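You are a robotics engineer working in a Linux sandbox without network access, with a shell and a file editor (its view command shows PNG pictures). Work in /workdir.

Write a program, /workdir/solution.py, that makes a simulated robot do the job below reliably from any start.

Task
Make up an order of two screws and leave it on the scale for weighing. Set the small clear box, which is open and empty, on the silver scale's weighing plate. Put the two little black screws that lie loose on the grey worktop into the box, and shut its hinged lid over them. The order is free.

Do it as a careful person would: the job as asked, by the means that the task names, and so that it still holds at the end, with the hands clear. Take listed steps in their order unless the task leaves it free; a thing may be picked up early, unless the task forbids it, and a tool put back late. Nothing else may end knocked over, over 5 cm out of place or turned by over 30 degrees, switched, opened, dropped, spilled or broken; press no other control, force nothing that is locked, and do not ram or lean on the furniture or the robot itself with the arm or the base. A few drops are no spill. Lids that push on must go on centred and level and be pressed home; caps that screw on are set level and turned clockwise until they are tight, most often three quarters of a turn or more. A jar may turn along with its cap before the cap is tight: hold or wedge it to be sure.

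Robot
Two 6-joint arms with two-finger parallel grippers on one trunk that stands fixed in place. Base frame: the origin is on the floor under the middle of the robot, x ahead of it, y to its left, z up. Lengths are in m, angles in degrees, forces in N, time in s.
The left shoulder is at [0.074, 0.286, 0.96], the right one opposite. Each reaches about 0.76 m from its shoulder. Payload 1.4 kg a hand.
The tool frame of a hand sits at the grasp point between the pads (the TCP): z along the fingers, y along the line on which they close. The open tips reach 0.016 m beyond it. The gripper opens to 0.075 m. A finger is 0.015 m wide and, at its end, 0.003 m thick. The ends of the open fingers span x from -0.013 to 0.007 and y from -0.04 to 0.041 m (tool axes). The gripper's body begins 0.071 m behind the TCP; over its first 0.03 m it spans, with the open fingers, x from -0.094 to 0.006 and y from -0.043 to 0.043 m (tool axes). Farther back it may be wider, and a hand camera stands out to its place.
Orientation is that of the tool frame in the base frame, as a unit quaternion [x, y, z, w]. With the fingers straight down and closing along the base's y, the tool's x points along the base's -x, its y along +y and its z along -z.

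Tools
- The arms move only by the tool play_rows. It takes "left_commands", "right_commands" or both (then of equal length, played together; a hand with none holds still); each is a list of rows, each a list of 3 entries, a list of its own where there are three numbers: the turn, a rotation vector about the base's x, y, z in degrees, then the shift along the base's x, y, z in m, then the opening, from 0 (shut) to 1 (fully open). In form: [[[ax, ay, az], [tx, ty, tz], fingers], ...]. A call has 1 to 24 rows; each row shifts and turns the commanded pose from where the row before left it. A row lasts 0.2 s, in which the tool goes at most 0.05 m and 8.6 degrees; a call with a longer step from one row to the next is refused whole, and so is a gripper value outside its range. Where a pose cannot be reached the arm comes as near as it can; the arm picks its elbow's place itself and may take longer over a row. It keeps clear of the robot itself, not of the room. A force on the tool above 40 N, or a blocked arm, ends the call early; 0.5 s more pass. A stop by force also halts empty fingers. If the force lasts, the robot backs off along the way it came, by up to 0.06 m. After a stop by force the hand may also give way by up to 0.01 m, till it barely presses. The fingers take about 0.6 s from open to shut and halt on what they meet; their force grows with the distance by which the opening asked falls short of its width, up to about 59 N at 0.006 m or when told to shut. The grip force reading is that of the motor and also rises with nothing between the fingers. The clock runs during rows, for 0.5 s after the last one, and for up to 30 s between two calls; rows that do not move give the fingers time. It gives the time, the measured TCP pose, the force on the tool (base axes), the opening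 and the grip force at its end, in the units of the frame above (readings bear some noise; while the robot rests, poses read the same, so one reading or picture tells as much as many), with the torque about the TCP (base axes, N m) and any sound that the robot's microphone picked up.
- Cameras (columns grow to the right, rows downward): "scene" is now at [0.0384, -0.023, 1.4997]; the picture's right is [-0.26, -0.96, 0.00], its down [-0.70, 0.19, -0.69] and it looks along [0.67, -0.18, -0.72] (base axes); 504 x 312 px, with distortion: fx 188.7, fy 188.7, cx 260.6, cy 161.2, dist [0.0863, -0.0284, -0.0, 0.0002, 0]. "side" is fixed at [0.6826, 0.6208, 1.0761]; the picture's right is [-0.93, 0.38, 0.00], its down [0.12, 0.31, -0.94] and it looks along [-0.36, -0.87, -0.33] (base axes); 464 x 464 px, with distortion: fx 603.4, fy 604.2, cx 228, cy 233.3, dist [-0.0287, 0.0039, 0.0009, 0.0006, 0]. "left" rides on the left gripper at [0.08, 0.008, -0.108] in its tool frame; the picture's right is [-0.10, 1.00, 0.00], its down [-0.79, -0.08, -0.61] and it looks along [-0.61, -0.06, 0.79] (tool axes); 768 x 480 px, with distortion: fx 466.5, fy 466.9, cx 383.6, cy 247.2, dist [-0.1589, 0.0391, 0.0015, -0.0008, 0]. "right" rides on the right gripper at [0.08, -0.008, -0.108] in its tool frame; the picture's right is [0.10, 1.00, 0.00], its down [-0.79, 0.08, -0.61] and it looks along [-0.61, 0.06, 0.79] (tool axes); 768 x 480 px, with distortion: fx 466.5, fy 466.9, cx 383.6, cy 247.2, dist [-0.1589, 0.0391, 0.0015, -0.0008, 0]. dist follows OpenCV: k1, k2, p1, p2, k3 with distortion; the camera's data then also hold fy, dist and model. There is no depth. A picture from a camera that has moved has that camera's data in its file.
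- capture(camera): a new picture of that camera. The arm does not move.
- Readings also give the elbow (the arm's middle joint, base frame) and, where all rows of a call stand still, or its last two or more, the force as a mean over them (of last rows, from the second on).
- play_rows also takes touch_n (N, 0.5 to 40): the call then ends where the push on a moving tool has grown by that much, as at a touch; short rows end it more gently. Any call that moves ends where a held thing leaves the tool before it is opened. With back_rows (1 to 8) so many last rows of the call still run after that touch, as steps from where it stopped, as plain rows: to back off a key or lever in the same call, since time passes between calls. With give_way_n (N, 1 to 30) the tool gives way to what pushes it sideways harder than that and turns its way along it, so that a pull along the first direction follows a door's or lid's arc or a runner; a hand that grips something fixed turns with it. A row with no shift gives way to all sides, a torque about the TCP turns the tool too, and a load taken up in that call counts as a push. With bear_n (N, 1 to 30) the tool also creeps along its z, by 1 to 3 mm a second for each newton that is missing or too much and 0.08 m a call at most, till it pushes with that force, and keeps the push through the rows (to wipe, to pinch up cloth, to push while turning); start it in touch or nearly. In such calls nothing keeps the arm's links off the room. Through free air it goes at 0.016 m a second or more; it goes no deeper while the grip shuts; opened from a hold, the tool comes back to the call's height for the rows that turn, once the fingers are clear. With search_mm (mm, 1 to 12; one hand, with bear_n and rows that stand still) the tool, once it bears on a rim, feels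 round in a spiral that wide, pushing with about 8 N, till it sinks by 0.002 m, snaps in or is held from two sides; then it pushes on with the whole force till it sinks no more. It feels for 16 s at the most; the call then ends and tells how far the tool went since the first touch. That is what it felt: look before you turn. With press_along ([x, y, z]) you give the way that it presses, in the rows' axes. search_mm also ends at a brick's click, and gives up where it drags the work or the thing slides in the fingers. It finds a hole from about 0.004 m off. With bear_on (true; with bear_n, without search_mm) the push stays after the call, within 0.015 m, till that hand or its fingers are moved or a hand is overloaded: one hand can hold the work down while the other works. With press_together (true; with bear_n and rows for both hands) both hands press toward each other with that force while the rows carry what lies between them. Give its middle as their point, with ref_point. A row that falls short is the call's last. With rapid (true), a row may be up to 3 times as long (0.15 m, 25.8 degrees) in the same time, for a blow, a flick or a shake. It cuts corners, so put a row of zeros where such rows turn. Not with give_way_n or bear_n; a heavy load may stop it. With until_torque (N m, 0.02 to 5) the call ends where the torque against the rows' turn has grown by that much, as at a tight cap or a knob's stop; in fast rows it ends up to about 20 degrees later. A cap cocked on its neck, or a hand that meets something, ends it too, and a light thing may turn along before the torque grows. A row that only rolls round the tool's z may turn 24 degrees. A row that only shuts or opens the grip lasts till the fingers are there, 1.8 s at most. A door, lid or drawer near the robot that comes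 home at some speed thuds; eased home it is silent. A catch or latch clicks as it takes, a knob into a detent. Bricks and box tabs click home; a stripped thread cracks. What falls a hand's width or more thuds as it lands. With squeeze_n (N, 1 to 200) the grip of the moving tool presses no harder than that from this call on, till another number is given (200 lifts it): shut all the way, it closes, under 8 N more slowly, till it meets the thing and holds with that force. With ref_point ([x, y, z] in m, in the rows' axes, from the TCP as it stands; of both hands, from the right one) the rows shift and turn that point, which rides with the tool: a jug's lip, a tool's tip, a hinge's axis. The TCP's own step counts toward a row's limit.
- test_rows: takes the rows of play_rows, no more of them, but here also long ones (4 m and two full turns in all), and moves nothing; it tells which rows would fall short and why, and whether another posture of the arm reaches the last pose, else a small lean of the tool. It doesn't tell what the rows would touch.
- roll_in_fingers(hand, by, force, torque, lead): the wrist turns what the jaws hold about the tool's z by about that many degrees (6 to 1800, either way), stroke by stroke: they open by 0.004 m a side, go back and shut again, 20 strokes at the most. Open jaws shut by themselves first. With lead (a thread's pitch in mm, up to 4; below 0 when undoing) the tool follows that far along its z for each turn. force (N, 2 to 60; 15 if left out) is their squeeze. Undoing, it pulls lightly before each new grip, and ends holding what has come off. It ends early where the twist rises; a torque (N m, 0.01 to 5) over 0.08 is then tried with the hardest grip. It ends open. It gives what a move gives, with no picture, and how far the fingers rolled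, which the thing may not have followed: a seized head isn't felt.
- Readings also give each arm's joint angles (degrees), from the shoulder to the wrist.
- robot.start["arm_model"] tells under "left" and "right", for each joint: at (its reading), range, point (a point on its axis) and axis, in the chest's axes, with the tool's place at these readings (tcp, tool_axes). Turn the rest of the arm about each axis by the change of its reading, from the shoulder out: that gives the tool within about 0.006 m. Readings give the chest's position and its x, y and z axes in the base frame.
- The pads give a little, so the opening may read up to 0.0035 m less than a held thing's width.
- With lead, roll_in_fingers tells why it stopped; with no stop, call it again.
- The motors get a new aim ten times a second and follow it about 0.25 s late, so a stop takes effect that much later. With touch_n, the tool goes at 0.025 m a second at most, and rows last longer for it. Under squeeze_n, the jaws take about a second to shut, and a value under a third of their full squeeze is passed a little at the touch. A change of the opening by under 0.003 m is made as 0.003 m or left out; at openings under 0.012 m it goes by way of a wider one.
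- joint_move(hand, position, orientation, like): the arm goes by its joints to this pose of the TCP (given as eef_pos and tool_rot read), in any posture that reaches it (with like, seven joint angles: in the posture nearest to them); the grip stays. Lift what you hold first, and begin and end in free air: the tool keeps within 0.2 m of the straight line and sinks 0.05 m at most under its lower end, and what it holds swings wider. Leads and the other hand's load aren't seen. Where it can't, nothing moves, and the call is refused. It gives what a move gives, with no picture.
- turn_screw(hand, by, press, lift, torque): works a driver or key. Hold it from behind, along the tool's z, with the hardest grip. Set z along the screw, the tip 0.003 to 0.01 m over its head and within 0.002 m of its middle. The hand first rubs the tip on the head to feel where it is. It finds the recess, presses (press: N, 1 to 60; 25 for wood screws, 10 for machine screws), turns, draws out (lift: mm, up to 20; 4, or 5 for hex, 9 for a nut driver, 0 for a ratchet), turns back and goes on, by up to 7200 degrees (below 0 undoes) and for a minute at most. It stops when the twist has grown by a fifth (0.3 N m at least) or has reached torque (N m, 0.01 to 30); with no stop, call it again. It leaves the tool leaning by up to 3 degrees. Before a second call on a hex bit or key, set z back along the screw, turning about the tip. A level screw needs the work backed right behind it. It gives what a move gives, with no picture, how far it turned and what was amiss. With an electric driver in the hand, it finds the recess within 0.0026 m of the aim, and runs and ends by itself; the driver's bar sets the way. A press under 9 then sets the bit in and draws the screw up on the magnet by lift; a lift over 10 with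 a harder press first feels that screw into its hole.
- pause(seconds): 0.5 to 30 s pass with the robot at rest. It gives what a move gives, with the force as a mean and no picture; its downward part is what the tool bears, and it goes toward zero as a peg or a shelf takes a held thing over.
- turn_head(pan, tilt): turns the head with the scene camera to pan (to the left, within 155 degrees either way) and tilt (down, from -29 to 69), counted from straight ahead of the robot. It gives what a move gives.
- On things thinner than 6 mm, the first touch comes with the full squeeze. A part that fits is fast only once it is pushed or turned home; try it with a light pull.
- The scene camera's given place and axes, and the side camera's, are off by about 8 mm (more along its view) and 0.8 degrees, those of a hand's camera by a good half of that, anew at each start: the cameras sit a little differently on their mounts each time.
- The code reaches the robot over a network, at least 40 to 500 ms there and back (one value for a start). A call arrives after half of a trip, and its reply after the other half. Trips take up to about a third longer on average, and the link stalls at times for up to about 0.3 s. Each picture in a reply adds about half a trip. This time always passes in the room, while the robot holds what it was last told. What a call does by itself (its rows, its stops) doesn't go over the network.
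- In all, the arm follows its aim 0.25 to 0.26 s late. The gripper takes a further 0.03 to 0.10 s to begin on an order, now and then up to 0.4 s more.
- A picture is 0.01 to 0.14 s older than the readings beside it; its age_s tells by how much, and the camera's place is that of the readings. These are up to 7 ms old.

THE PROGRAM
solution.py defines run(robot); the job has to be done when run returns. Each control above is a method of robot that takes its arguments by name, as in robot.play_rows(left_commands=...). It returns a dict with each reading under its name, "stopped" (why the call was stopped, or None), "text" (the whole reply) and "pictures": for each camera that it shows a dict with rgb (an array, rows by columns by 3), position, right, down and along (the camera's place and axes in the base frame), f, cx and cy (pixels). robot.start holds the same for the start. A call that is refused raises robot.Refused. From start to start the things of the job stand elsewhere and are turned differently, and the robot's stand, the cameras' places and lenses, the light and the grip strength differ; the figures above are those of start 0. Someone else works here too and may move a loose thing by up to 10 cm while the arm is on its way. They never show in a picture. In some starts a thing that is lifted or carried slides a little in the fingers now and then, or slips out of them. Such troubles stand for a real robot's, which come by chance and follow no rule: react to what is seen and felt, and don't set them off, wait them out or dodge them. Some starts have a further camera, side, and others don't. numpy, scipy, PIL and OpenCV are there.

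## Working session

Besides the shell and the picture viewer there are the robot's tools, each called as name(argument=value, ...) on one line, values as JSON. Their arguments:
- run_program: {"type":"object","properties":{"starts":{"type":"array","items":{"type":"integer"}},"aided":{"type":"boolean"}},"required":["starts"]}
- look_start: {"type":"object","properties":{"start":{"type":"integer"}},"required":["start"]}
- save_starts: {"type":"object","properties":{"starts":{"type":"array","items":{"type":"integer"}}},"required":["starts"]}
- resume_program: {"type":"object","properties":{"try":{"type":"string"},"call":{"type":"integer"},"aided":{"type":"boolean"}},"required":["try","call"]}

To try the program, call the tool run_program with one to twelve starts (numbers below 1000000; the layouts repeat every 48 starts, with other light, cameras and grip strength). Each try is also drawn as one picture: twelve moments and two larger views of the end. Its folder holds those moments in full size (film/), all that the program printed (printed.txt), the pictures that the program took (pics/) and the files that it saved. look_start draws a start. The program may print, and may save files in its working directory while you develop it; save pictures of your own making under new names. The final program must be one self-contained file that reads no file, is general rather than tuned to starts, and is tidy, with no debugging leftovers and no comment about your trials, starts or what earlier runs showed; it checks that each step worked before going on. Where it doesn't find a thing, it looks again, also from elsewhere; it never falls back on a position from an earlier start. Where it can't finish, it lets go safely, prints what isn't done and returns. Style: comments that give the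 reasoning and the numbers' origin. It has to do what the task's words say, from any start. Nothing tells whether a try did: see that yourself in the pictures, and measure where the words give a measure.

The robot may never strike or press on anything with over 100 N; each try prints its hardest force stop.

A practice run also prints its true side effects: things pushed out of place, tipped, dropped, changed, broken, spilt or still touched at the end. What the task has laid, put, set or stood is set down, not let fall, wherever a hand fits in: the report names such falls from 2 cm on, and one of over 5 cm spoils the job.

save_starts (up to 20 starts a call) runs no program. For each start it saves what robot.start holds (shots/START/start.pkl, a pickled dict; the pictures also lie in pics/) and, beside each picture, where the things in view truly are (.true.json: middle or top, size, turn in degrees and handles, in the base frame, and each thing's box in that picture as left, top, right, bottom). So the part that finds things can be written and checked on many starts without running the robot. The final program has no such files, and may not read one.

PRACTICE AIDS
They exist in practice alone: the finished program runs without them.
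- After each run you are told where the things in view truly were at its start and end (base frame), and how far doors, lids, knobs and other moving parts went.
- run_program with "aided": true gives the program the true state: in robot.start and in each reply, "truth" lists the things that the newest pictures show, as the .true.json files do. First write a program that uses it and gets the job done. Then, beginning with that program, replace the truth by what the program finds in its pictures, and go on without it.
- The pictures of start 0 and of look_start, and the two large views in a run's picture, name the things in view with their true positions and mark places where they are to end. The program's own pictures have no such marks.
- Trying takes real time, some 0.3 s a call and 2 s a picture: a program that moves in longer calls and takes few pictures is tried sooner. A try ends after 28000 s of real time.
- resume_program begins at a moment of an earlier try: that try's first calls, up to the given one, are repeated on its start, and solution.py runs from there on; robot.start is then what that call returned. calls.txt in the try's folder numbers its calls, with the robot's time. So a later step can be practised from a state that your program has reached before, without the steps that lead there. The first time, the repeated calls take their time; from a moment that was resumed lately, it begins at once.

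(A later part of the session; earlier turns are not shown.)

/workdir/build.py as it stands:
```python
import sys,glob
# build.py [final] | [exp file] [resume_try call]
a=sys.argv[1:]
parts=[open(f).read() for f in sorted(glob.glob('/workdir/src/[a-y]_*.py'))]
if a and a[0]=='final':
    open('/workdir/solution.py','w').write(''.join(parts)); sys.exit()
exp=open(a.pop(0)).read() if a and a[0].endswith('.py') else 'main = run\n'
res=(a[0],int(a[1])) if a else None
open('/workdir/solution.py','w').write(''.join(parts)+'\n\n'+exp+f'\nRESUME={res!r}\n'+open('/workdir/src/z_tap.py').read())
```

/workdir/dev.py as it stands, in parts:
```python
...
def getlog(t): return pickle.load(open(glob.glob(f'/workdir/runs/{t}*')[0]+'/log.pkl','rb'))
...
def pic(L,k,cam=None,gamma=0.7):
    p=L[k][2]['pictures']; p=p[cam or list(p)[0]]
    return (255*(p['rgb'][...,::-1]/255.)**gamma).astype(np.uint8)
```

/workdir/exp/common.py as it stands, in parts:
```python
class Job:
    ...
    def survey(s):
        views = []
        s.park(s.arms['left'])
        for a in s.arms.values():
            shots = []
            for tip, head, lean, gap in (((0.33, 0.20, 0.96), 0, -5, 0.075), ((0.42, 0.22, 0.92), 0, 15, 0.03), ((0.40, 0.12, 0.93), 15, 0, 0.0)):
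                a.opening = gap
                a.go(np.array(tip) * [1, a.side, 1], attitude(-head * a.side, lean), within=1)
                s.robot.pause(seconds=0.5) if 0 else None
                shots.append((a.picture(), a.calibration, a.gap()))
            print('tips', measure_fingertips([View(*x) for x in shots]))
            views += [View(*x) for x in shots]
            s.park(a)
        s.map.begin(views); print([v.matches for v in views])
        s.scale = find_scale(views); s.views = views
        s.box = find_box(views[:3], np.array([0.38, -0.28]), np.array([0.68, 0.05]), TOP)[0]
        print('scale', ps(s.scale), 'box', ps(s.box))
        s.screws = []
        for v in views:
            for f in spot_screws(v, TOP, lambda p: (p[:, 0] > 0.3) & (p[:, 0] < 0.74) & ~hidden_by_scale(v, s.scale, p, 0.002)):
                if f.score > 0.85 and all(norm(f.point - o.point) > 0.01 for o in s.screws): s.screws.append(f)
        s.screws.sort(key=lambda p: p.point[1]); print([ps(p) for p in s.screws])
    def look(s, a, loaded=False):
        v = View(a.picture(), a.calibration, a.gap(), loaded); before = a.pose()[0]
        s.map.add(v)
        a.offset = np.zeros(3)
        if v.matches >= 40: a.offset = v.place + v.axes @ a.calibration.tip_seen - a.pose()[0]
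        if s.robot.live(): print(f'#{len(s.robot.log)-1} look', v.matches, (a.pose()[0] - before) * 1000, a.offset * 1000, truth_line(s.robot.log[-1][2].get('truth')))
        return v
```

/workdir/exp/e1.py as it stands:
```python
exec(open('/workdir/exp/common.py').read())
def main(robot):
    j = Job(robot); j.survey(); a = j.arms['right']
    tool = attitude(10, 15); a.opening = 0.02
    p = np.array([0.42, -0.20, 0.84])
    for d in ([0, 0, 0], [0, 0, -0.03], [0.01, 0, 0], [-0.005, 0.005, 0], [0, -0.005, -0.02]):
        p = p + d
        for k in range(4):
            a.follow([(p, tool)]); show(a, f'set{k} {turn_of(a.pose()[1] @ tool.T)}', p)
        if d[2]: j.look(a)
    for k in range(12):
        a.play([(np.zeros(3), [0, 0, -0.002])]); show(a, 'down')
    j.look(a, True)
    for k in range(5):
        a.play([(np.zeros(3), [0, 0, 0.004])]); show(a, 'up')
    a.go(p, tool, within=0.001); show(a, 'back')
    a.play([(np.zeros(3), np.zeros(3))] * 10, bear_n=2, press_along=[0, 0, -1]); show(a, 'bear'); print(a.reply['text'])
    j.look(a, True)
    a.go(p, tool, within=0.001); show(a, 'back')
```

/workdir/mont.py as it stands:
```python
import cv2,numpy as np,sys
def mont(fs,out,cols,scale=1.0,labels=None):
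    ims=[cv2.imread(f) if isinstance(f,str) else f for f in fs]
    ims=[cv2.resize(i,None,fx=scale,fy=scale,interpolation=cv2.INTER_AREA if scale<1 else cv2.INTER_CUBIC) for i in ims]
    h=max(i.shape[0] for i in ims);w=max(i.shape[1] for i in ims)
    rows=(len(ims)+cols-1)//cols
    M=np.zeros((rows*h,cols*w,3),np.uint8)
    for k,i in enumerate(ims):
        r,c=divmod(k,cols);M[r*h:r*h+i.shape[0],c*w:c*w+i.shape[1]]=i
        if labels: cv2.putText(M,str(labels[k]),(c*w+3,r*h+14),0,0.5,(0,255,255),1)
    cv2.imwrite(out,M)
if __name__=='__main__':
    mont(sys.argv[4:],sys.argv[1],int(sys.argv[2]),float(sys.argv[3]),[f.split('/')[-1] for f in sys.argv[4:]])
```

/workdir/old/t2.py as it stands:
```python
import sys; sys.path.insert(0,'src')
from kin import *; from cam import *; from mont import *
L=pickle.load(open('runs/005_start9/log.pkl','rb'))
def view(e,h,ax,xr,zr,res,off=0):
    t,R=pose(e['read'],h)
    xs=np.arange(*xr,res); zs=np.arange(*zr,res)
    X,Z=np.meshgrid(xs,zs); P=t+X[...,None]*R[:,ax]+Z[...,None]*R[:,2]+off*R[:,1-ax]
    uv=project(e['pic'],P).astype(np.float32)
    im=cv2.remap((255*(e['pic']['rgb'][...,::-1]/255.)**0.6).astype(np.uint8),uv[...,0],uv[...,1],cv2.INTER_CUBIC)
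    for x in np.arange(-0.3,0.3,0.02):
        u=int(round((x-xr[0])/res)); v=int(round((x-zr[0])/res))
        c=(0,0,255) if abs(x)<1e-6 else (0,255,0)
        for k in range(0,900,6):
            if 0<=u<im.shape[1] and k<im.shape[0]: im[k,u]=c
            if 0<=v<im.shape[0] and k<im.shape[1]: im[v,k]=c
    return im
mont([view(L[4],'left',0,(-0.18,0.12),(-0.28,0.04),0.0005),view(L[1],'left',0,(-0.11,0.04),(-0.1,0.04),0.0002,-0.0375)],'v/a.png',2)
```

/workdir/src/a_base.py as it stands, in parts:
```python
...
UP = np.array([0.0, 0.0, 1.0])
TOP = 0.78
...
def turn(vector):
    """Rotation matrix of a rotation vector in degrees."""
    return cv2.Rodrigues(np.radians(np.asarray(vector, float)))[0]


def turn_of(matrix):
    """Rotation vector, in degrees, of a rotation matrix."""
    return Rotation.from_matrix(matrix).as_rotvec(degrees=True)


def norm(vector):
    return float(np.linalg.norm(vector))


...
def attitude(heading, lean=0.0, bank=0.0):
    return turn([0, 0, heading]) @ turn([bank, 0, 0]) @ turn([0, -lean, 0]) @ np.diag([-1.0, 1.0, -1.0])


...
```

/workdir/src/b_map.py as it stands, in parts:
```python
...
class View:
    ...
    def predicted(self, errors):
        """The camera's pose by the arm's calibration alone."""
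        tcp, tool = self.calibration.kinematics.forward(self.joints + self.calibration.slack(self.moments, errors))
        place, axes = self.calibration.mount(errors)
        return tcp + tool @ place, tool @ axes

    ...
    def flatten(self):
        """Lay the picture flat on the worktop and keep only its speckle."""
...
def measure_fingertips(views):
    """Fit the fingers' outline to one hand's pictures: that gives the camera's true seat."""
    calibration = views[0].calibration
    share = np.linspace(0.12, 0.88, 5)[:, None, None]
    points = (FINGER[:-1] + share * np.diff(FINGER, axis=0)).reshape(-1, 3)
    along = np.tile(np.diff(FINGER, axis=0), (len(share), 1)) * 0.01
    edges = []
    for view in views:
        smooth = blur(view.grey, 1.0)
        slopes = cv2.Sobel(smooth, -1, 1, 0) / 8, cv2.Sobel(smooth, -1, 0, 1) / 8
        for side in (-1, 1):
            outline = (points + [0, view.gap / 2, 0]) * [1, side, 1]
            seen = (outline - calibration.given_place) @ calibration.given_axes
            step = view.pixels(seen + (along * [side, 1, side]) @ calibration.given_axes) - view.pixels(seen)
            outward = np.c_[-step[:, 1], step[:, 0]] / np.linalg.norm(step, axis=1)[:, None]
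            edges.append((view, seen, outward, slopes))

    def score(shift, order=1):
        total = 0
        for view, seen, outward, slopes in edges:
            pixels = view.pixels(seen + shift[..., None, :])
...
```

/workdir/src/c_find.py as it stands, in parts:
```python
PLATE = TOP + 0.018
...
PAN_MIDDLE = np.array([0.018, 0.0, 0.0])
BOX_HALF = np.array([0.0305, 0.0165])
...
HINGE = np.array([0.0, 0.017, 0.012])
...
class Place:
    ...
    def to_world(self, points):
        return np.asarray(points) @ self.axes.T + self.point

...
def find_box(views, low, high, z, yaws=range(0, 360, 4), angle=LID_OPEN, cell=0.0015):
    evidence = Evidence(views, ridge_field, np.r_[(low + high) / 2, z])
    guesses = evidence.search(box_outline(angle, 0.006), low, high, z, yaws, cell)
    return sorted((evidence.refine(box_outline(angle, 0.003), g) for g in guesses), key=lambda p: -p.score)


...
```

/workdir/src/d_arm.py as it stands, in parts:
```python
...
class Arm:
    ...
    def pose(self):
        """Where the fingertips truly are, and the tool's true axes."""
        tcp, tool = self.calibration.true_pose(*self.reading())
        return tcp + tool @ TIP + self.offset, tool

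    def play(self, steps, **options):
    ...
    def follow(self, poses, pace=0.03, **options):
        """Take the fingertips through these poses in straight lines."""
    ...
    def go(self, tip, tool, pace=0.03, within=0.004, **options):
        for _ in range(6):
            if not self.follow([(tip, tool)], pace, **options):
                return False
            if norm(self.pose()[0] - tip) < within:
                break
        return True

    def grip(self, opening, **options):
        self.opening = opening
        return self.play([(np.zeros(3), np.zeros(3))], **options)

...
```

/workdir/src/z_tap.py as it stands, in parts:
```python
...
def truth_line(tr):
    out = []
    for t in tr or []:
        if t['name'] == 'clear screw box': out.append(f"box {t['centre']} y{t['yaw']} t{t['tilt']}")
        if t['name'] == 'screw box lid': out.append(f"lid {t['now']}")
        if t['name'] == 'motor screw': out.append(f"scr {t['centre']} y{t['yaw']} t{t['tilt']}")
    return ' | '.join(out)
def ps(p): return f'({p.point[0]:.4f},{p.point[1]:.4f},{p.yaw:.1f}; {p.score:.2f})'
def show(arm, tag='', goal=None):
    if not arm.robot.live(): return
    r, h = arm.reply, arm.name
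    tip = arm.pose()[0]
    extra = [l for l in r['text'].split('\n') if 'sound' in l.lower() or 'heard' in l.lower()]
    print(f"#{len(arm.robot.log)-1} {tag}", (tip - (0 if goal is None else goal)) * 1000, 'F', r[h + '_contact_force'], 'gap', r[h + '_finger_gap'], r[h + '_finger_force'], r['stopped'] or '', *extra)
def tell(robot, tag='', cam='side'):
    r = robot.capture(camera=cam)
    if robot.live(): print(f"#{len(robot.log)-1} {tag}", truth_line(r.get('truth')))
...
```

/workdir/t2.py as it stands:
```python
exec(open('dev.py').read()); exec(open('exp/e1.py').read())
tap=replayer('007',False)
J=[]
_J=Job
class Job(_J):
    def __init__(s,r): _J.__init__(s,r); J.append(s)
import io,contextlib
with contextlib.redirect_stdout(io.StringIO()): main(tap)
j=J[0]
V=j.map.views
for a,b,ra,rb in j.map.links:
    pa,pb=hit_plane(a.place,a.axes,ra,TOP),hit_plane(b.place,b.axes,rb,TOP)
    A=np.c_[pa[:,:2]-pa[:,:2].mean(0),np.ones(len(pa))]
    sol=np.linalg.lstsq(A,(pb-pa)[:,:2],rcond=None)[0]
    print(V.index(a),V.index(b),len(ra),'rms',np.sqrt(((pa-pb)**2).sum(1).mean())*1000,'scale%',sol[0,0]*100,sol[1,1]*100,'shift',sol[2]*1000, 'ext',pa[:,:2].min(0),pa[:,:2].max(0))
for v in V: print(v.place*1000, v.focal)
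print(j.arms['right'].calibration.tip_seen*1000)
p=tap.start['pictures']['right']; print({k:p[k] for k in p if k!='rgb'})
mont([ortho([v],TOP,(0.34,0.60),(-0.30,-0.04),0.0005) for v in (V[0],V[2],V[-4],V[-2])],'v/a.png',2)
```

View /workdir/v/a.png

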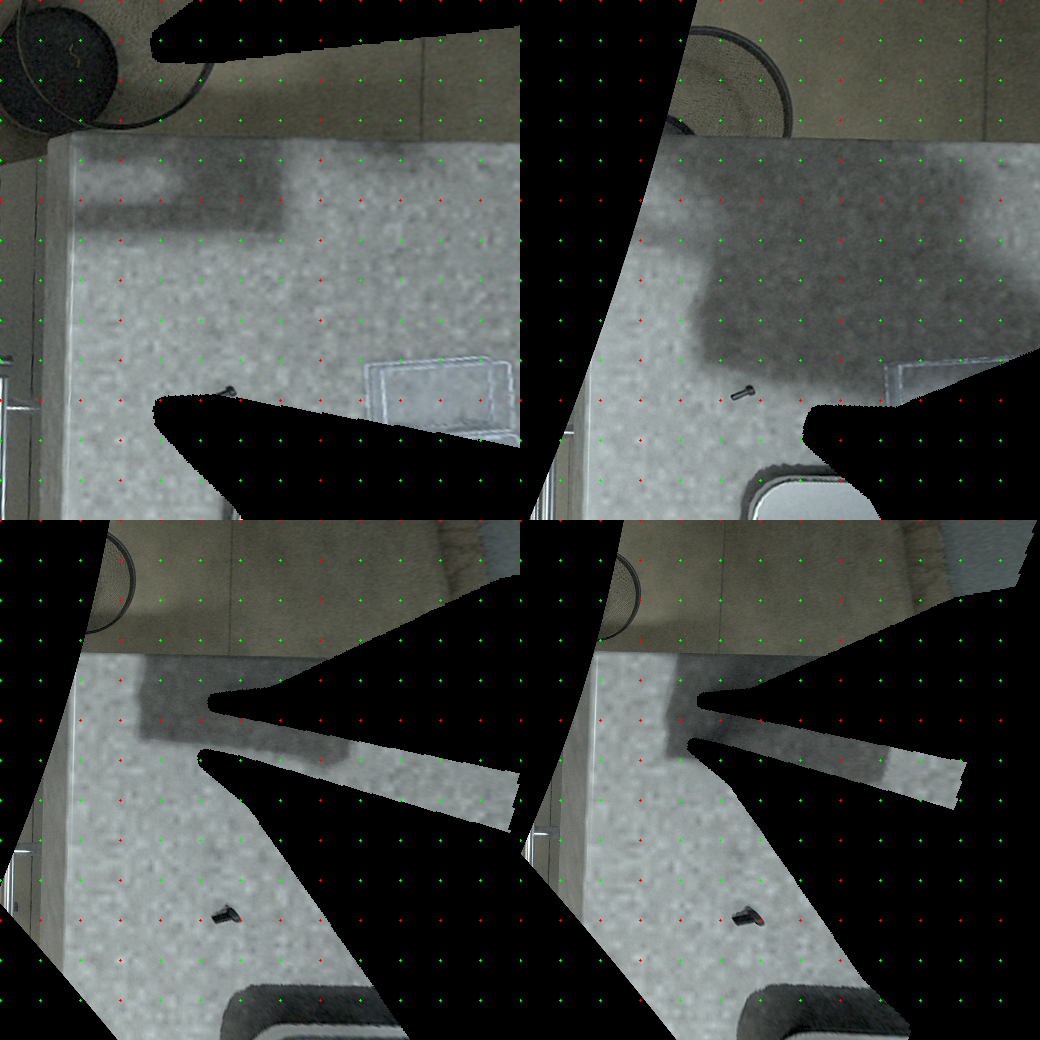

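```bash
cd /workdir; python3 - <<'EOF'
s=open('src/b_map.py').read()
s=s.replace('''        for view in views:
            view.flatten()

    def add(self, view):
        known = [v for v in self.views if v.matches >= 60]
''','''        for view in views:
            view.flatten()

    def add(self, view):
        known = [v for v in self.views if v.matches >= 60 and norm(v.place - view.place) > 0.05]
''')
open('src/b_map.py','w').write(s)
EOF
cat >> t2.py <<'EOF'
for v in V[-4:]: print(v.matches,(v.place+v.axes@v.calibration.tip_seen)*1000,turn_of(v.axes@v.predicted(v.calibration.errors)[1].T))
EOF
python3 t2.py 2>&1 | tail -28 | cut -c1-200
```

```text
6 2 56 rms 0.25231859086154634 scale% -0.03617958058554054 0.08464481988177429 shift [0.01 0.01] ext [ 0.38 -0.23] [ 0.48 -0.03]
6 1 24 rms 0.2902104654685986 scale% 0.20828352317456464 0.3333190222205653 shift [ 0.02 -0.03] ext [ 0.44 -0.14] [ 0.49 -0.03]
6 0 50 rms 0.15733293867793186 scale% 0.03783518969364084 0.10737551092264734 shift [-0.02 -0.02] ext [ 0.38 -0.23] [ 0.48 -0.03]
7 2 43 rms 0.25298530296205546 scale% -0.13897501673289747 0.09223008983095192 shift [-0.01  0.01] ext [ 0.38 -0.18] [ 0.48 -0.04]
7 1 18 rms 0.26800694765616695 scale% 0.03719547356151567 0.5245765174636693 shift [ 0.03 -0.  ] ext [ 0.44 -0.13] [ 0.49 -0.04]
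7 0 38 rms 0.25352795837365766 scale% -0.047529920451055495 0.17616415128627874 shift [-0.   -0.03] ext [ 0.38 -0.23] [ 0.45 -0.04]
8 2 41 rms 0.2253851936555928 scale% 0.17789093153248361 0.02997565054778115 shift [-0.01  0.01] ext [ 0.39 -0.18] [ 0.48 -0.04]
8 1 17 rms 0.22173231819284267 scale% -0.11170332769755567 0.2225200309925303 shift [ 0.03 -0.06] ext [ 0.44 -0.13] [ 0.48 -0.04]
8 0 37 rms 0.2743284055962015 scale% -0.09335943408292503 0.15487865531457462 shift [ 0.01 -0.02] ext [ 0.38 -0.23] [ 0.45 -0.04]
9 2 41 rms 0.2725519458460724 scale% 0.226550339727889 0.17911236046947987 shift [0.03 0.  ] ext [ 0.39 -0.23] [ 0.48 -0.04]
9 1 17 rms 0.24256399277929802 scale% -0.2708784238386866 0.34074374248326694 shift [0.06 0.01] ext [ 0.44 -0.13] [ 0.49 -0.06]
9 5 32 rms 0.24128347634503933 scale% -0.2037905526287615 0.00924885106576661 shift [-0.04 -0.03] ext [ 0.38 -0.16] [ 0.46 -0.04]
[ 265.98 -200.59 1093.72] 466.5
[ 320.75 -218.45 1029.64] 466.5
[ 329.49 -141.35 1054.21] 466.5
[ 259.92  223.04 1082.06] 466.5
[ 318.61  236.06 1018.72] 466.5
[ 332.42  162.08 1044.26] 466.5
[ 319.06 -230.39  912.2 ] 466.5
[ 324.83 -228.19  891.67] 466.5
[ 325.36 -228.03  885.18] 466.5
[ 328.47 -227.54  883.18] 466.5
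[  3.53 -19.98 144.6 ]
{'position': array([ 0.17, -0.12,  1.13]), 'right': array([-0.1 ,  0.99, -0.  ]), 'down': array([0.79, 0.08, 0.61]), 'along': array([ 0.61,  0.06, -0.79]), 'f': 466.5, 'cx': 383.6, 'cy': 247.2, 'fy': 
130 [ 418.2  -202.2   808.76] [ 0.06  0.01 -0.08]
99 [ 424.31 -199.51  788.69] [0.11 0.05 0.16]
95 [ 425.13 -199.26  782.51] [ 0.14 -0.05  0.11]
90 [ 430.38 -198.51  782.71] [0.12 0.01 0.16]
```

```bash
cd /workdir; sed -i 's/((0.40, 0.12, 0.93), 15, 0, 0.0))/((0.40, 0.12, 0.93), 15, 0, 0.01))/' exp/common.py
cat > exp/e2.py <<'EOF'
exec(open('/workdir/exp/common.py').read())
Z=np.zeros(3)
def part1(robot):
    j = Job(robot); j.survey(); a = j.arms['right']; box = j.box
    head = box.yaw; tool = attitude(head, 30); fwd = turn([0, 0, head])[:, 0]; a.opening = 0.02
    wall = lambda b: b.to_world([0, -BOX_HALF[1], 0]) - 0.003 * fwd
    a.go(wall(box) + 0.08 * UP - 0.05 * fwd, tool, within=1)
    a.go(wall(box) + 0.035 * UP, tool); v = j.look(a)
    box = find_box([v] + j.views[:3], box.point[:2] - 0.01, box.point[:2] + 0.01, TOP)[0]; print('box', ps(box))
    a.go(wall(box) + 0.018 * UP, tool, within=0.0015); show(a, 'over', wall(box))
    a.go(wall(box) + 0.006 * UP, tool, within=0.002); show(a, 'down', wall(box)); j.look(a)
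    a.grip(0.0); show(a, 'shut', wall(box)); j.look(a)
    held = box.point - a.pose()[0]
    a.go(a.pose()[0] + 0.03 * UP, tool, pace=0.015); show(a, 'up'); j.look(a)
    goal = j.scale.to_world(PAN_MIDDLE) + [-0.012, -0.008, 0]; spin = turn([0, 0, 28 - head]); tool = spin @ tool
    tip = goal - spin @ held
    a.go(tip + 0.012 * UP, tool, pace=0.02, within=0.002); show(a, 'over pan', tip); j.look(a)
    for k in range(5):
        a.play([(Z, [0, 0, -0.004])]); show(a, 'down', tip)
    j.look(a)
    a.grip(0.014); show(a, 'open', tip); j.look(a)
    a.go(a.pose()[0] + 0.04 * UP, tool, pace=0.015); v = j.look(a)
    j.placed = find_box([v], goal[:2] - 0.02, goal[:2] + 0.02, PLATE)[0]; print('placed', ps(j.placed), goal)
    return j
main = part1
EOF
python3 build.py exp/e2.py
```

```text
(no output)
```

run_program(starts=[8], aided=true)

```text
start 8: the program ran to its end; ended at 63 s after 54 calls; force stops 0; side effects: none; picture: runs/008_start8/film.png
truly, at the start (base frame, m): clear screw box middle [0.55, -0.114, 0.785], turned -5.0 degrees; kitchen scale pan top [0.574, 0.01, 0.798], turned -90.0 degrees; motor screw middle [0.447, -0.112, 0.783], turned 153.0 degrees; screw box top [0.55, -0.114, 0.784], turned -5.0 degrees; motor screw middle [0.452, 0.131, 0.783], turned -107.0 degrees; screw box lid middle [0.553, -0.082, 0.8], turned to 150.0 degrees (shut 0.0, open 150.0); kitchen scale tare button middle [0.47, -0.045, 0.799], slid to -0.0 (shut 0.0, open 0.002); kitchen scale middle [0.556, 0.01, 0.789], turned -90.0 degrees; top drawer middle [0.561, 0.01, 0.668], slid to 0.0 (shut 0.0, open 0.365)
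truly, at the end (base frame, m): clear screw box middle [0.567, 0.003, 0.803], turned 27.0 degrees; kitchen scale pan top [0.574, 0.01, 0.798], turned -90.0 degrees; motor screw middle [0.447, -0.112, 0.783], turned 153.0 degrees; screw box top [0.567, 0.003, 0.802], turned 27.0 degrees; motor screw middle [0.452, 0.131, 0.783], turned -107.0 degrees; screw box lid middle [0.553, 0.032, 0.818], turned to 150.0 degrees (shut 0.0, open 150.0); kitchen scale middle [0.556, 0.01, 0.789], turned -90.0 degrees; kitchen scale tare button middle [0.47, -0.045, 0.799], slid to -0.0 (shut 0.0, open 0.002); small servo middle [0.747, -0.041, 0.806], turned -80.0 degrees; top drawer middle [0.561, 0.01, 0.668], slid to 0.0 (shut 0.0, open 0.365); small servo middle [0.747, 0.056, 0.806], turned -80.0 degrees; bottom third parts cabinet drawer middle [0.765, -0.039, 0.82], slid to 0.0 (shut 0.0, open 0.125); middle third parts cabinet drawer middle [0.765, -0.039, 0.917], slid to 0.0 (shut 0.0, open 0.125); bottom second parts cabinet drawer middle [0.765, 0.058, 0.82], slid to 0.0 (shut 0.0, open 0.125); motor screw middle [0.738, -0.136, 0.795], turned -70.0 degrees; middle second parts cabinet drawer middle [0.765, 0.058, 0.917], slid to 0.0 (shut 0.0, open 0.125)
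truly, parts that move: screw box lid turns from 0 (shut) to 150 (open) degrees: 150 at the start, 150 to 150 on the way, 150 at the end; kitchen scale tare button slides from 0 (shut) to 2 (open) mm: -0 at the start, -0 to -0 on the way, -0 at the end; top drawer slides from 0 (shut) to 365 (open) mm: 0 at the start, 0 to 0 on the way, 0 at the end; sprung minus contact slides from 0 (shut) to 5 (open) mm: -0 at the start, -0 to -0 on the way, -0 at the end; test button slides from 0 (shut) to 3 (open) mm: -0 at the start, -0 to -0 on the way, -0 at the end; top right parts cabinet drawer slides from 0 (shut) to 125 (open) mm: 0 at the start, 0 to 0 on the way, 0 at the end; middle right parts cabinet drawer slides from 0 (shut) to 125 (open) mm: 0 at the start, 0 to 0 on the way, 0 at the end; bottom right parts cabinet drawer slides from 0 (shut) to 125 (open) mm: 0 at the start, 0 to 0 on the way, 0 at the end
114, 0.785] y-5.0 t0 | scr [0.447, -0.112, 0.783] y153.0 t0 | scr [0.452, 0.131, 0.783] y-107.0 t0 | lid 150.0 | scr [0.738, -0.136, 0.795] y-70.0 t0 | scr [0.763, -0.136, 0.795] y-70.0 t0
box (0.5537,-0.1049,-3.3; 0.56)
#24 over [ 1.6  0.8 17.8] F [4.0, 1.9, 0.5] gap 0.0202 0.2 
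#26 down [-0.1 -0.3  5.7] F [-4.9, -2.1, 1.1] gap 0.0202 0.2 
#27 look 177 [0.1 0.1 0.2] [-0.7  0.4  0.5] box [0.55, -0.114, 0.785] y-5.0 t0 | scr [0.447, -0.112, 0.783] y153.0 t0 | scr [0.452, 0.131, 0.783] y-107.0 t0 | lid 150.0 | scr [0.738, -0.136, 0.795] y-70.0 t0 | scr [0.763, -0.136, 0.795] y-70.0 t0
#28 shut [0.8 0.2 6.3] F [-5.0, -0.8, 1.9] gap 0.0016 58.4 
#29 look 216 [-0.4 -0.2 -0. ] [-1.   0.1  0.4] box [0.55, -0.115, 0.786] y-5.0 t0 | scr [0.447, -0.112, 0.783] y153.0 t0 | scr [0.452, 0.131, 0.783] y-107.0 t0 | lid 150.0
#34 up [ 551.5 -121.1  819.6] F [0.7, -0.3, 2.5] gap 0.0016 59.2 
#35 look 153 [ 0.5 -0.5 -0.2] [-0.6 -0.4  0.2] box [0.552, -0.115, 0.819] y-5.0 t1 | scr [0.447, -0.112, 0.783] y153.0 t0 | scr [0.452, 0.131, 0.783] y-107.0 t0 | lid 150.0
#41 over pan [ 0.2 -0.4 10.8] F [8.5, 4.6, 0.7] gap 0.0016 58.5 
#42 look 87 [ 1.1 -1.9 -0.7] [-0.5 -1.8 -0.3] box [0.564, 0.001, 0.813] y27.0 t0 | scr [0.447, -0.112, 0.783] y153.0 t0 | scr [0.452, 0.131, 0.783] y-107.0 t0 | lid 150.0 | scr [0.738, -0.136, 0.795] y-70.0 t0 | scr [0.763, -0.136, 0.795] y-70.0 t0
#43 down [ 1.3 -1.   9.1] F [2.7, 1.4, 1.9] gap 0.0016 59.1 
#44 down [ 1.6 -0.6  6.8] F [4.1, 2.2, 1.0] gap 0.0016 59.0 
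#45 down [ 1.3 -1.1  2.3] F [6.2, 4.0, 1.2] gap 0.0016 59.8 
#46 down [ 2.6 -0.4  1.6] F [-0.2, -0.1, 2.6] gap 0.0016 58.7 
#47 down [ 3.3 -0.  -0.2] F [9.3, 4.4, 2.9] gap 0.0016 59.1 
#48 look 69 [ 0.6 -0.4  0.7] [-0.3 -1.9  0.3] box [0.567, 0.003, 0.804] y27.0 t1 | scr [0.447, -0.112, 0.783] y153.0 t0 | scr [0.452, 0.131, 0.783] y-107.0 t0 | lid 150.0 | scr [0.738, -0.136, 0.795] y-70.0 t0 | scr [0.763, -0.136, 0.795] y-70.0 t0
#49 open [ 3.9 -0.3 -0.2] F [-5.0, -3.8, 1.0] gap 0.0136 0.0 
#50 look 69 [ 0.1 -0.4  0.2] [-0.4 -2.1  0.4] box [0.567, 0.003, 0.803] y27.0 t0 | scr [0.447, -0.112, 0.783] y153.0 t0 | scr [0.452, 0.131, 0.783] y-107.0 t0 | lid 150.0 | scr [0.738, -0.136, 0.795] y-70.0 t0 | scr [0.763, -0.136, 0.795] y-70.0 t0
#54 look 98 [ 0.3  0.4 -0.2] [-0.4 -1.7  0.4] box [0.567, 0.003, 0.803] y27.0 t0 | scr [0.447, -0.112, 0.783] y153.0 t0 | scr [0.452, 0.131, 0.783] y-107.0 t0 | lid 150.0 | scr [0.738, -0.136, 0.795] y-70.0 t0
placed (0.5689,0.0139,28.1; 0.65) [0.6 0.  0.8]
```

```bash
cd /workdir; cat > pv.py <<'EOF'
exec(open('/workdir/dev.py').read())
L=getlog(sys.argv[1]); ks=[int(k) for k in sys.argv[4:]] or [k for k,e in enumerate(L) if e[0]=='capture']
mont([pic(L,k) for k in ks],'/workdir/v/a.png',int(sys.argv[2]),float(sys.argv[3]),ks)
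EOF
python3 pv.py 008 2 0.9 27 35 42 54
```

```text
(no output)
```

View /workdir/v/a.png

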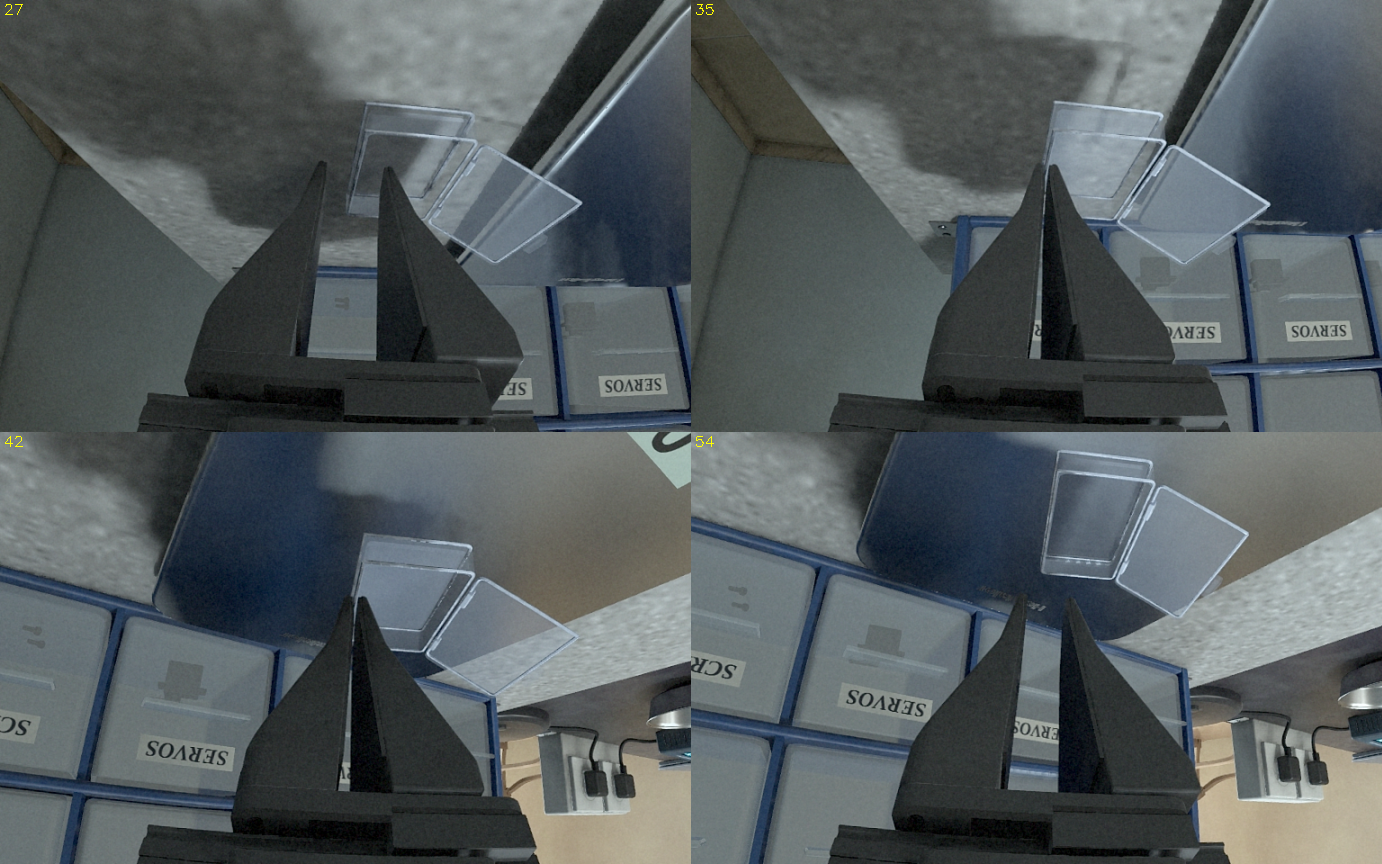

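```bash
cd /workdir; sed -i "s/if t\['name'\] == 'motor screw':/if t['name'] == 'motor screw' and t['yaw'] != -70:/" src/z_tap.py
cat > exp/e3.py <<'EOF'
exec(open('/workdir/exp/e2.py').read())
def main(robot):
    j = part1(robot); a = j.arms['right']; b = j.placed
    tool = attitude(b.yaw, 30); a.opening = 0.0
    P = lambda y, z: b.to_world(HINGE + [-0.003, y * 1e-3, z * 1e-3])
    a.go(P(45, 35), tool, within=1); a.go(P(42, 3), tool, within=0.002); show(a, 'behind', P(0, 0)); j.look(a)
    path = [(36, 4), (31, 11), (26, 17), (20, 22), (12, 26), (3, 28), (-7, 28), (-16, 23), (-22, 15), (-25, 7), (-26, 0), (-26, -5), (-26, -10), (-26, -16)]
    for y, z in path:
        a.follow([(P(y, z), tool)], pace=0.004); show(a, f'{y} {z}', P(y, z)); tell(robot, cam='right')
    a.go(P(-20, 40), tool, within=1); j.look(a)
EOF
python3 build.py exp/e3.py 008_start8 54
```

```text
(no output)
```

resume_program(try="008_start8", call=54, aided=true)

```text
start 8: the program crashed; ended at 63 s after 0 calls; force stops 0; side effects: none; picture: runs/009_start8/film.png
truly, at the start (base frame, m): clear screw box middle [0.55, -0.114, 0.785], turned -5.0 degrees; kitchen scale pan top [0.574, 0.01, 0.798], turned -90.0 degrees; motor screw middle [0.447, -0.112, 0.783], turned 153.0 degrees; screw box top [0.55, -0.114, 0.784], turned -5.0 degrees; motor screw middle [0.452, 0.131, 0.783], turned -107.0 degrees; screw box lid middle [0.553, -0.082, 0.8], turned to 150.0 degrees (shut 0.0, open 150.0); kitchen scale tare button middle [0.47, -0.045, 0.799], slid to -0.0 (shut 0.0, open 0.002); kitchen scale middle [0.556, 0.01, 0.789], turned -90.0 degrees; top drawer middle [0.561, 0.01, 0.668], slid to 0.0 (shut 0.0, open 0.365)
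truly, at the end (base frame, m): clear screw box middle [0.567, 0.003, 0.803], turned 27.0 degrees; kitchen scale pan top [0.574, 0.01, 0.798], turned -90.0 degrees; motor screw middle [0.447, -0.112, 0.783], turned 153.0 degrees; screw box top [0.567, 0.003, 0.802], turned 27.0 degrees; motor screw middle [0.452, 0.131, 0.783], turned -107.0 degrees; screw box lid middle [0.553, 0.032, 0.818], turned to 150.0 degrees (shut 0.0, open 150.0); kitchen scale middle [0.556, 0.01, 0.789], turned -90.0 degrees; kitchen scale tare button middle [0.47, -0.045, 0.799], slid to -0.0 (shut 0.0, open 0.002); small servo middle [0.747, -0.041, 0.806], turned -80.0 degrees; top drawer middle [0.561, 0.01, 0.668], slid to 0.0 (shut 0.0, open 0.365); small servo middle [0.747, 0.056, 0.806], turned -80.0 degrees; bottom third parts cabinet drawer middle [0.765, -0.039, 0.82], slid to 0.0 (shut 0.0, open 0.125); middle third parts cabinet drawer middle [0.765, -0.039, 0.917], slid to 0.0 (shut 0.0, open 0.125); bottom second parts cabinet drawer middle [0.765, 0.058, 0.82], slid to 0.0 (shut 0.0, open 0.125); motor screw middle [0.738, -0.136, 0.795], turned -70.0 degrees; middle second parts cabinet drawer middle [0.765, 0.058, 0.917], slid to 0.0 (shut 0.0, open 0.125)
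truly, parts that move: screw box lid turns from 0 (shut) to 150 (open) degrees: 150 at the start, 150 to 150 on the way, 150 at the end; kitchen scale tare button slides from 0 (shut) to 2 (open) mm: -0 at the start, -0 to -0 on the way, -0 at the end; top drawer slides from 0 (shut) to 365 (open) mm: 0 at the start, 0 to 0 on the way, 0 at the end; sprung minus contact slides from 0 (shut) to 5 (open) mm: -0 at the start, -0 to -0 on the way, -0 at the end; test button slides from 0 (shut) to 3 (open) mm: -0 at the start, -0 to -0 on the way, -0 at the end; top right parts cabinet drawer slides from 0 (shut) to 125 (open) mm: 0 at the start, 0 to 0 on the way, 0 at the end; middle right parts cabinet drawer slides from 0 (shut) to 125 (open) mm: 0 at the start, 0 to 0 on the way, 0 at the end; bottom right parts cabinet drawer slides from 0 (shut) to 125 (open) mm: 0 at the start, 0 to 0 on the way, 0 at the end
tips 0.9353882093528259
tips 0.8793320421910041
[785, 395, 1004, 908, 484, 1120]
scale (0.5576,0.0213,1.5; 0.63) box (0.5539,-0.1049,-3.6; 0.52)
['(0.4500,-0.1052,155.0; 0.96)', '(0.4494,0.1383,-105.0; 0.94)']
box (0.5537,-0.1049,-3.3; 0.56)
#54 look 98 [ 0.3  0.4 -0.2] [-0.4 -1.7  0.4] box [0.567, 0.003, 0.803] y27.0 t0 | scr [0.447, -0.112, 0.783] y153.0 t0 | scr [0.452, 0.131, 0.783] y-107.0 t0 | lid 150.0
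placed (0.5689,0.0139,28.1; 0.65) [0.6 0.  0.8]
Traceback (most recent call last):
  File "solution.py", line 787, in run
    try: main(tap)
         ~~~~^^^^^
  File "solution.py", line 736, in main
    a.go(P(45, 35), tool, within=1); a.go(P(42, 3), tool, within=0.002); show(a, 'behind', P(0, 0)); j.look(a)
    ~~~~^^^^^^^^^^^^^^^^^^^^^^^^^^^
  File "solution.py", line 717, in go
    if not self.follow([(tip, tool)], pace, **options):
           ~~~~~~~~~~~^^^^^^^^^^^^^^^^^^^^^^^^^^^^^^^^
  File "solution.py", line 708, in follow
    goal, goal_tool = self.calibration.reading_for(tip - self.offset - axes @ TIP, axes)
                      ~~~~~~~~~~~~~~~~~~~~~~~~~~~~^^^^^^^^^^^^^^^^^^^^^^^^^^^^^^^^^^^^^^
  File "solution.py", line 141, in reading_for
    return self.kinematics.forward(joints - self.slack(self.kinematics.weight_moments(joints), self.errors))
                                                       ~~~~~~~~~~~~~~~~~~~~~~~~~~~~~~^^^^^^^^
  File "solution.py", line 102, in weight_moments
    moves = self.links(joints)
  File "solution.py", line 65, in links
    for point, axis, change in zip(self.points, self.axes, joints - self.at):
                                                           ~~~~~~~^~~~~~~~~
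TypeError: unsupported operand type(s) for -: 'NoneType' and 'float'
```

```bash
cd /workdir; sed -i 's/tool = attitude(b.yaw, 30); a.opening = 0.0/tool = attitude(b.yaw, 40); a.opening = 0.0/' exp/e3.py; python3 build.py exp/e3.py 008_start8 54
```

```text
(no output)
```

resume_program(try="008_start8", call=54, aided=true)

```text
start 8: the program ran to its end; ended at 103 s after 35 calls; force stops 0; side effects: none; picture: runs/010_start8/film.png
truly, at the start (base frame, m): clear screw box middle [0.55, -0.114, 0.785], turned -5.0 degrees; kitchen scale pan top [0.574, 0.01, 0.798], turned -90.0 degrees; motor screw middle [0.447, -0.112, 0.783], turned 153.0 degrees; screw box top [0.55, -0.114, 0.784], turned -5.0 degrees; motor screw middle [0.452, 0.131, 0.783], turned -107.0 degrees; screw box lid middle [0.553, -0.082, 0.8], turned to 150.0 degrees (shut 0.0, open 150.0); kitchen scale tare button middle [0.47, -0.045, 0.799], slid to -0.0 (shut 0.0, open 0.002); kitchen scale middle [0.556, 0.01, 0.789], turned -90.0 degrees; top drawer middle [0.561, 0.01, 0.668], slid to 0.0 (shut 0.0, open 0.365)
truly, at the end (base frame, m): clear screw box middle [0.578, -0.009, 0.803], turned 29.0 degrees; kitchen scale pan top [0.574, 0.01, 0.798], turned -90.0 degrees; motor screw middle [0.447, -0.112, 0.783], turned 153.0 degrees; screw box top [0.578, -0.009, 0.802], turned 29.0 degrees; motor screw middle [0.452, 0.131, 0.783], turned -107.0 degrees; screw box lid middle [0.562, 0.019, 0.818], turned to 150.0 degrees (shut 0.0, open 150.0); kitchen scale middle [0.556, 0.01, 0.789], turned -90.0 degrees; kitchen scale tare button middle [0.47, -0.045, 0.799], slid to -0.0 (shut 0.0, open 0.002); top drawer middle [0.561, 0.01, 0.668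], slid to 0.0 (shut 0.0, open 0.365); small servo middle [0.747, -0.041, 0.806], turned -80.0 degrees; small servo middle [0.747, 0.056, 0.806], turned -80.0 degrees; bottom third parts cabinet drawer middle [0.765, -0.039, 0.82], slid to 0.0 (shut 0.0, open 0.125); motor screw middle [0.738, -0.136, 0.795], turned -70.0 degrees; bottom second parts cabinet drawer middle [0.765, 0.058, 0.82], slid to 0.0 (shut 0.0, open 0.125); middle third parts cabinet drawer middle [0.765, -0.039, 0.917], slid to 0.0 (shut 0.0, open 0.125); middle second parts cabinet drawer middle [0.765, 0.058, 0.917], slid to 0.0 (shut 0.0, open 0.125)
truly, parts that move: screw box lid turns from 0 (shut) to 150 (open) degrees: 150 at the start, 149.9 to 150 on the way, 150 at the end; kitchen scale tare button slides from 0 (shut) to 2 (open) mm: -0 at the start, -0 to -0 on the way, -0 at the end; top drawer slides from 0 (shut) to 365 (open) mm: 0 at the start, 0 to 0 on the way, 0 at the end; bottom third parts cabinet drawer slides from 0 (shut) to 125 (open) mm: 0 at the start, 0 to 0 on the way, 0 at the end; middle third parts cabinet drawer slides from 0 (shut) to 125 (open) mm: 0 at the start, 0 to 0 on the way, 0 at the end; bottom second parts cabinet drawer slides from 0 (shut) to 125 (open) mm: 0 at the start, 0 to 0 on the way, 0 at the end; middle second parts cabinet drawer slides from 0 (shut) to 125 (open) mm: 0 at the start, 0 to 0 on the way, 0 at the end; bottom left parts cabinet drawer slides from 0 (shut) to 125 (open) mm: 0 at the start, 0 to 0 on the way, 0 at the end
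.452, 0.131, 0.783] y-107.0 t0 | lid 150.0
#64 26 17 [-0.9 -1.2 -6. ] F [8.1, 6.1, -1.4] gap 0.0 45.6 
#65  box [0.574, -0.006, 0.803] y29.0 t0 | scr [0.447, -0.112, 0.783] y153.0 t0 | scr [0.452, 0.131, 0.783] y-107.0 t0 | lid 149.9
#66 20 22 [-0.1 -0.2 -2.2] F [2.6, 2.8, -1.5] gap 0.0 45.3 
#67  box [0.576, -0.009, 0.803] y29.0 t0 | scr [0.447, -0.112, 0.783] y153.0 t0 | scr [0.452, 0.131, 0.783] y-107.0 t0 | lid 150.0
#68 12 26 [1.1 0.9 1.9] F [-2.8, -1.8, -2.4] gap 0.0 45.6 
#69  box [0.576, -0.009, 0.803] y29.0 t0 | scr [0.447, -0.112, 0.783] y153.0 t0 | scr [0.452, 0.131, 0.783] y-107.0 t0 | lid 150.0
#70 3 28 [0.6 1.2 2.9] F [9.2, 6.2, -1.3] gap 0.0 45.3 
#71  box [0.576, -0.009, 0.803] y29.0 t0 | scr [0.447, -0.112, 0.783] y153.0 t0 | scr [0.452, 0.131, 0.783] y-107.0 t0 | lid 150.0
#72 -7 28 [-1.3 -2.1 -0.2] F [-4.8, -2.0, -1.8] gap 0.0 45.0 
#73  box [0.576, -0.009, 0.803] y29.0 t0 | scr [0.447, -0.112, 0.783] y153.0 t0 | scr [0.452, 0.131, 0.783] y-107.0 t0 | lid 150.0
#74 -16 23 [ 1.1 -0.1  6.2] F [3.7, 3.0, 0.0] gap 0.0 45.3 
#75  box [0.576, -0.009, 0.803] y29.0 t0 | scr [0.447, -0.112, 0.783] y153.0 t0 | scr [0.452, 0.131, 0.783] y-107.0 t0 | lid 150.0
#76 -22 15 [ 2.4  3.2 11. ] F [0.6, 0.1, 2.5] gap 0.0 45.5 
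#77  box [0.576, -0.009, 0.803] y29.0 t0 | scr [0.447, -0.112, 0.783] y153.0 t0 | scr [0.452, 0.131, 0.783] y-107.0 t0 | lid 150.0
#78 -25 7 [-0.2 -0.2 -1. ] F [-1.4, 1.0, 1.4] gap 0.0 45.3 
#79  box [0.576, -0.009, 0.803] y29.0 t0 | scr [0.447, -0.112, 0.783] y153.0 t0 | scr [0.452, 0.131, 0.783] y-107.0 t0 | lid 150.0
#80 -26 0 [ 1.1 -0.   1.6] F [0.8, 0.7, 1.9] gap 0.0 45.3 
#81  box [0.576, -0.009, 0.803] y29.0 t0 | scr [0.447, -0.112, 0.783] y153.0 t0 | scr [0.452, 0.131, 0.783] y-107.0 t0 | lid 150.0
#82 -26 -5 [ 0.  -0.9 -0.6] F [0.0, 0.9, 2.2] gap 0.0 45.1 
#83  box [0.576, -0.009, 0.803] y29.0 t0 | scr [0.447, -0.112, 0.783] y153.0 t0 | scr [0.452, 0.131, 0.783] y-107.0 t0 | lid 150.0
#84 -26 -10 [1.4 0.6 3.6] F [3.5, 2.7, 1.9] gap 0.0 45.1 
#85  box [0.577, -0.009, 0.803] y29.0 t0 | scr [0.447, -0.112, 0.783] y153.0 t0 | scr [0.452, 0.131, 0.783] y-107.0 t0 | lid 150.0
#86 -26 -16 [5.6 2.8 8.7] F [0.4, 0.1, 3.9] gap 0.0 45.8 
#87  box [0.581, -0.007, 0.803] y29.0 t0 | scr [0.447, -0.112, 0.783] y153.0 t0 | scr [0.452, 0.131, 0.783] y-107.0 t0 | lid 150.0
#89 look 112 [ 1.9 -3.3 -0.4] [-1.3 -2.9 -0.6] box [0.578, -0.009, 0.803] y29.0 t0 | scr [0.447, -0.112, 0.783] y153.0 t0 | scr [0.452, 0.131, 0.783] y-107.0 t0 | lid 150.0
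```

```bash
cd /workdir; sed -n 8,20p runs/010_start8/printed.txt | cut -c1-150; python3 pv.py 010 3 0.6 59 61 63 65 67 69 71 73 75
```

```text
placed (0.5689,0.0139,28.1; 0.65) [0.6 0.  0.8]
#58 behind [-20.7  37.    3.1] F [-5.3, -2.7, 0.2] gap 0.0 45.4 
#59 look 183 [-2.9  2.2 -0.9] [-3.1  0.3 -0.4] box [0.567, 0.003, 0.803] y26.0 t0 | scr [0.447, -0.112, 0.783] y153.0 t0 | scr [0.452, 0.131, 0.783] y
#60 36 4 [ 1.2  0.2 -0.6] F [-2.3, 1.0, -0.6] gap 0.0 45.3 
#61  box [0.569, 0.001, 0.803] y26.0 t0 | scr [0.447, -0.112, 0.783] y153.0 t0 | scr [0.452, 0.131, 0.783] y-107.0 t0 | lid 150.0
#62 31 11 [-1.  -1.1 -8.2] F [-3.1, -1.0, -0.9] gap 0.0 45.0 
#63  box [0.571, -0.003, 0.803] y29.0 t0 | scr [0.447, -0.112, 0.783] y153.0 t0 | scr [0.452, 0.131, 0.783] y-107.0 t0 | lid 150.0
#64 26 17 [-0.9 -1.2 -6. ] F [8.1, 6.1, -1.4] gap 0.0 45.6 
#65  box [0.574, -0.006, 0.803] y29.0 t0 | scr [0.447, -0.112, 0.783] y153.0 t0 | scr [0.452, 0.131, 0.783] y-107.0 t0 | lid 149.9
#66 20 22 [-0.1 -0.2 -2.2] F [2.6, 2.8, -1.5] gap 0.0 45.3 
#67  box [0.576, -0.009, 0.803] y29.0 t0 | scr [0.447, -0.112, 0.783] y153.0 t0 | scr [0.452, 0.131, 0.783] y-107.0 t0 | lid 150.0
#68 12 26 [1.1 0.9 1.9] F [-2.8, -1.8, -2.4] gap 0.0 45.6 
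#69  box [0.576, -0.009, 0.803] y29.0 t0 | scr [0.447, -0.112, 0.783] y153.0 t0 | scr [0.452, 0.131, 0.783] y-107.0 t0 | lid 150.0
```

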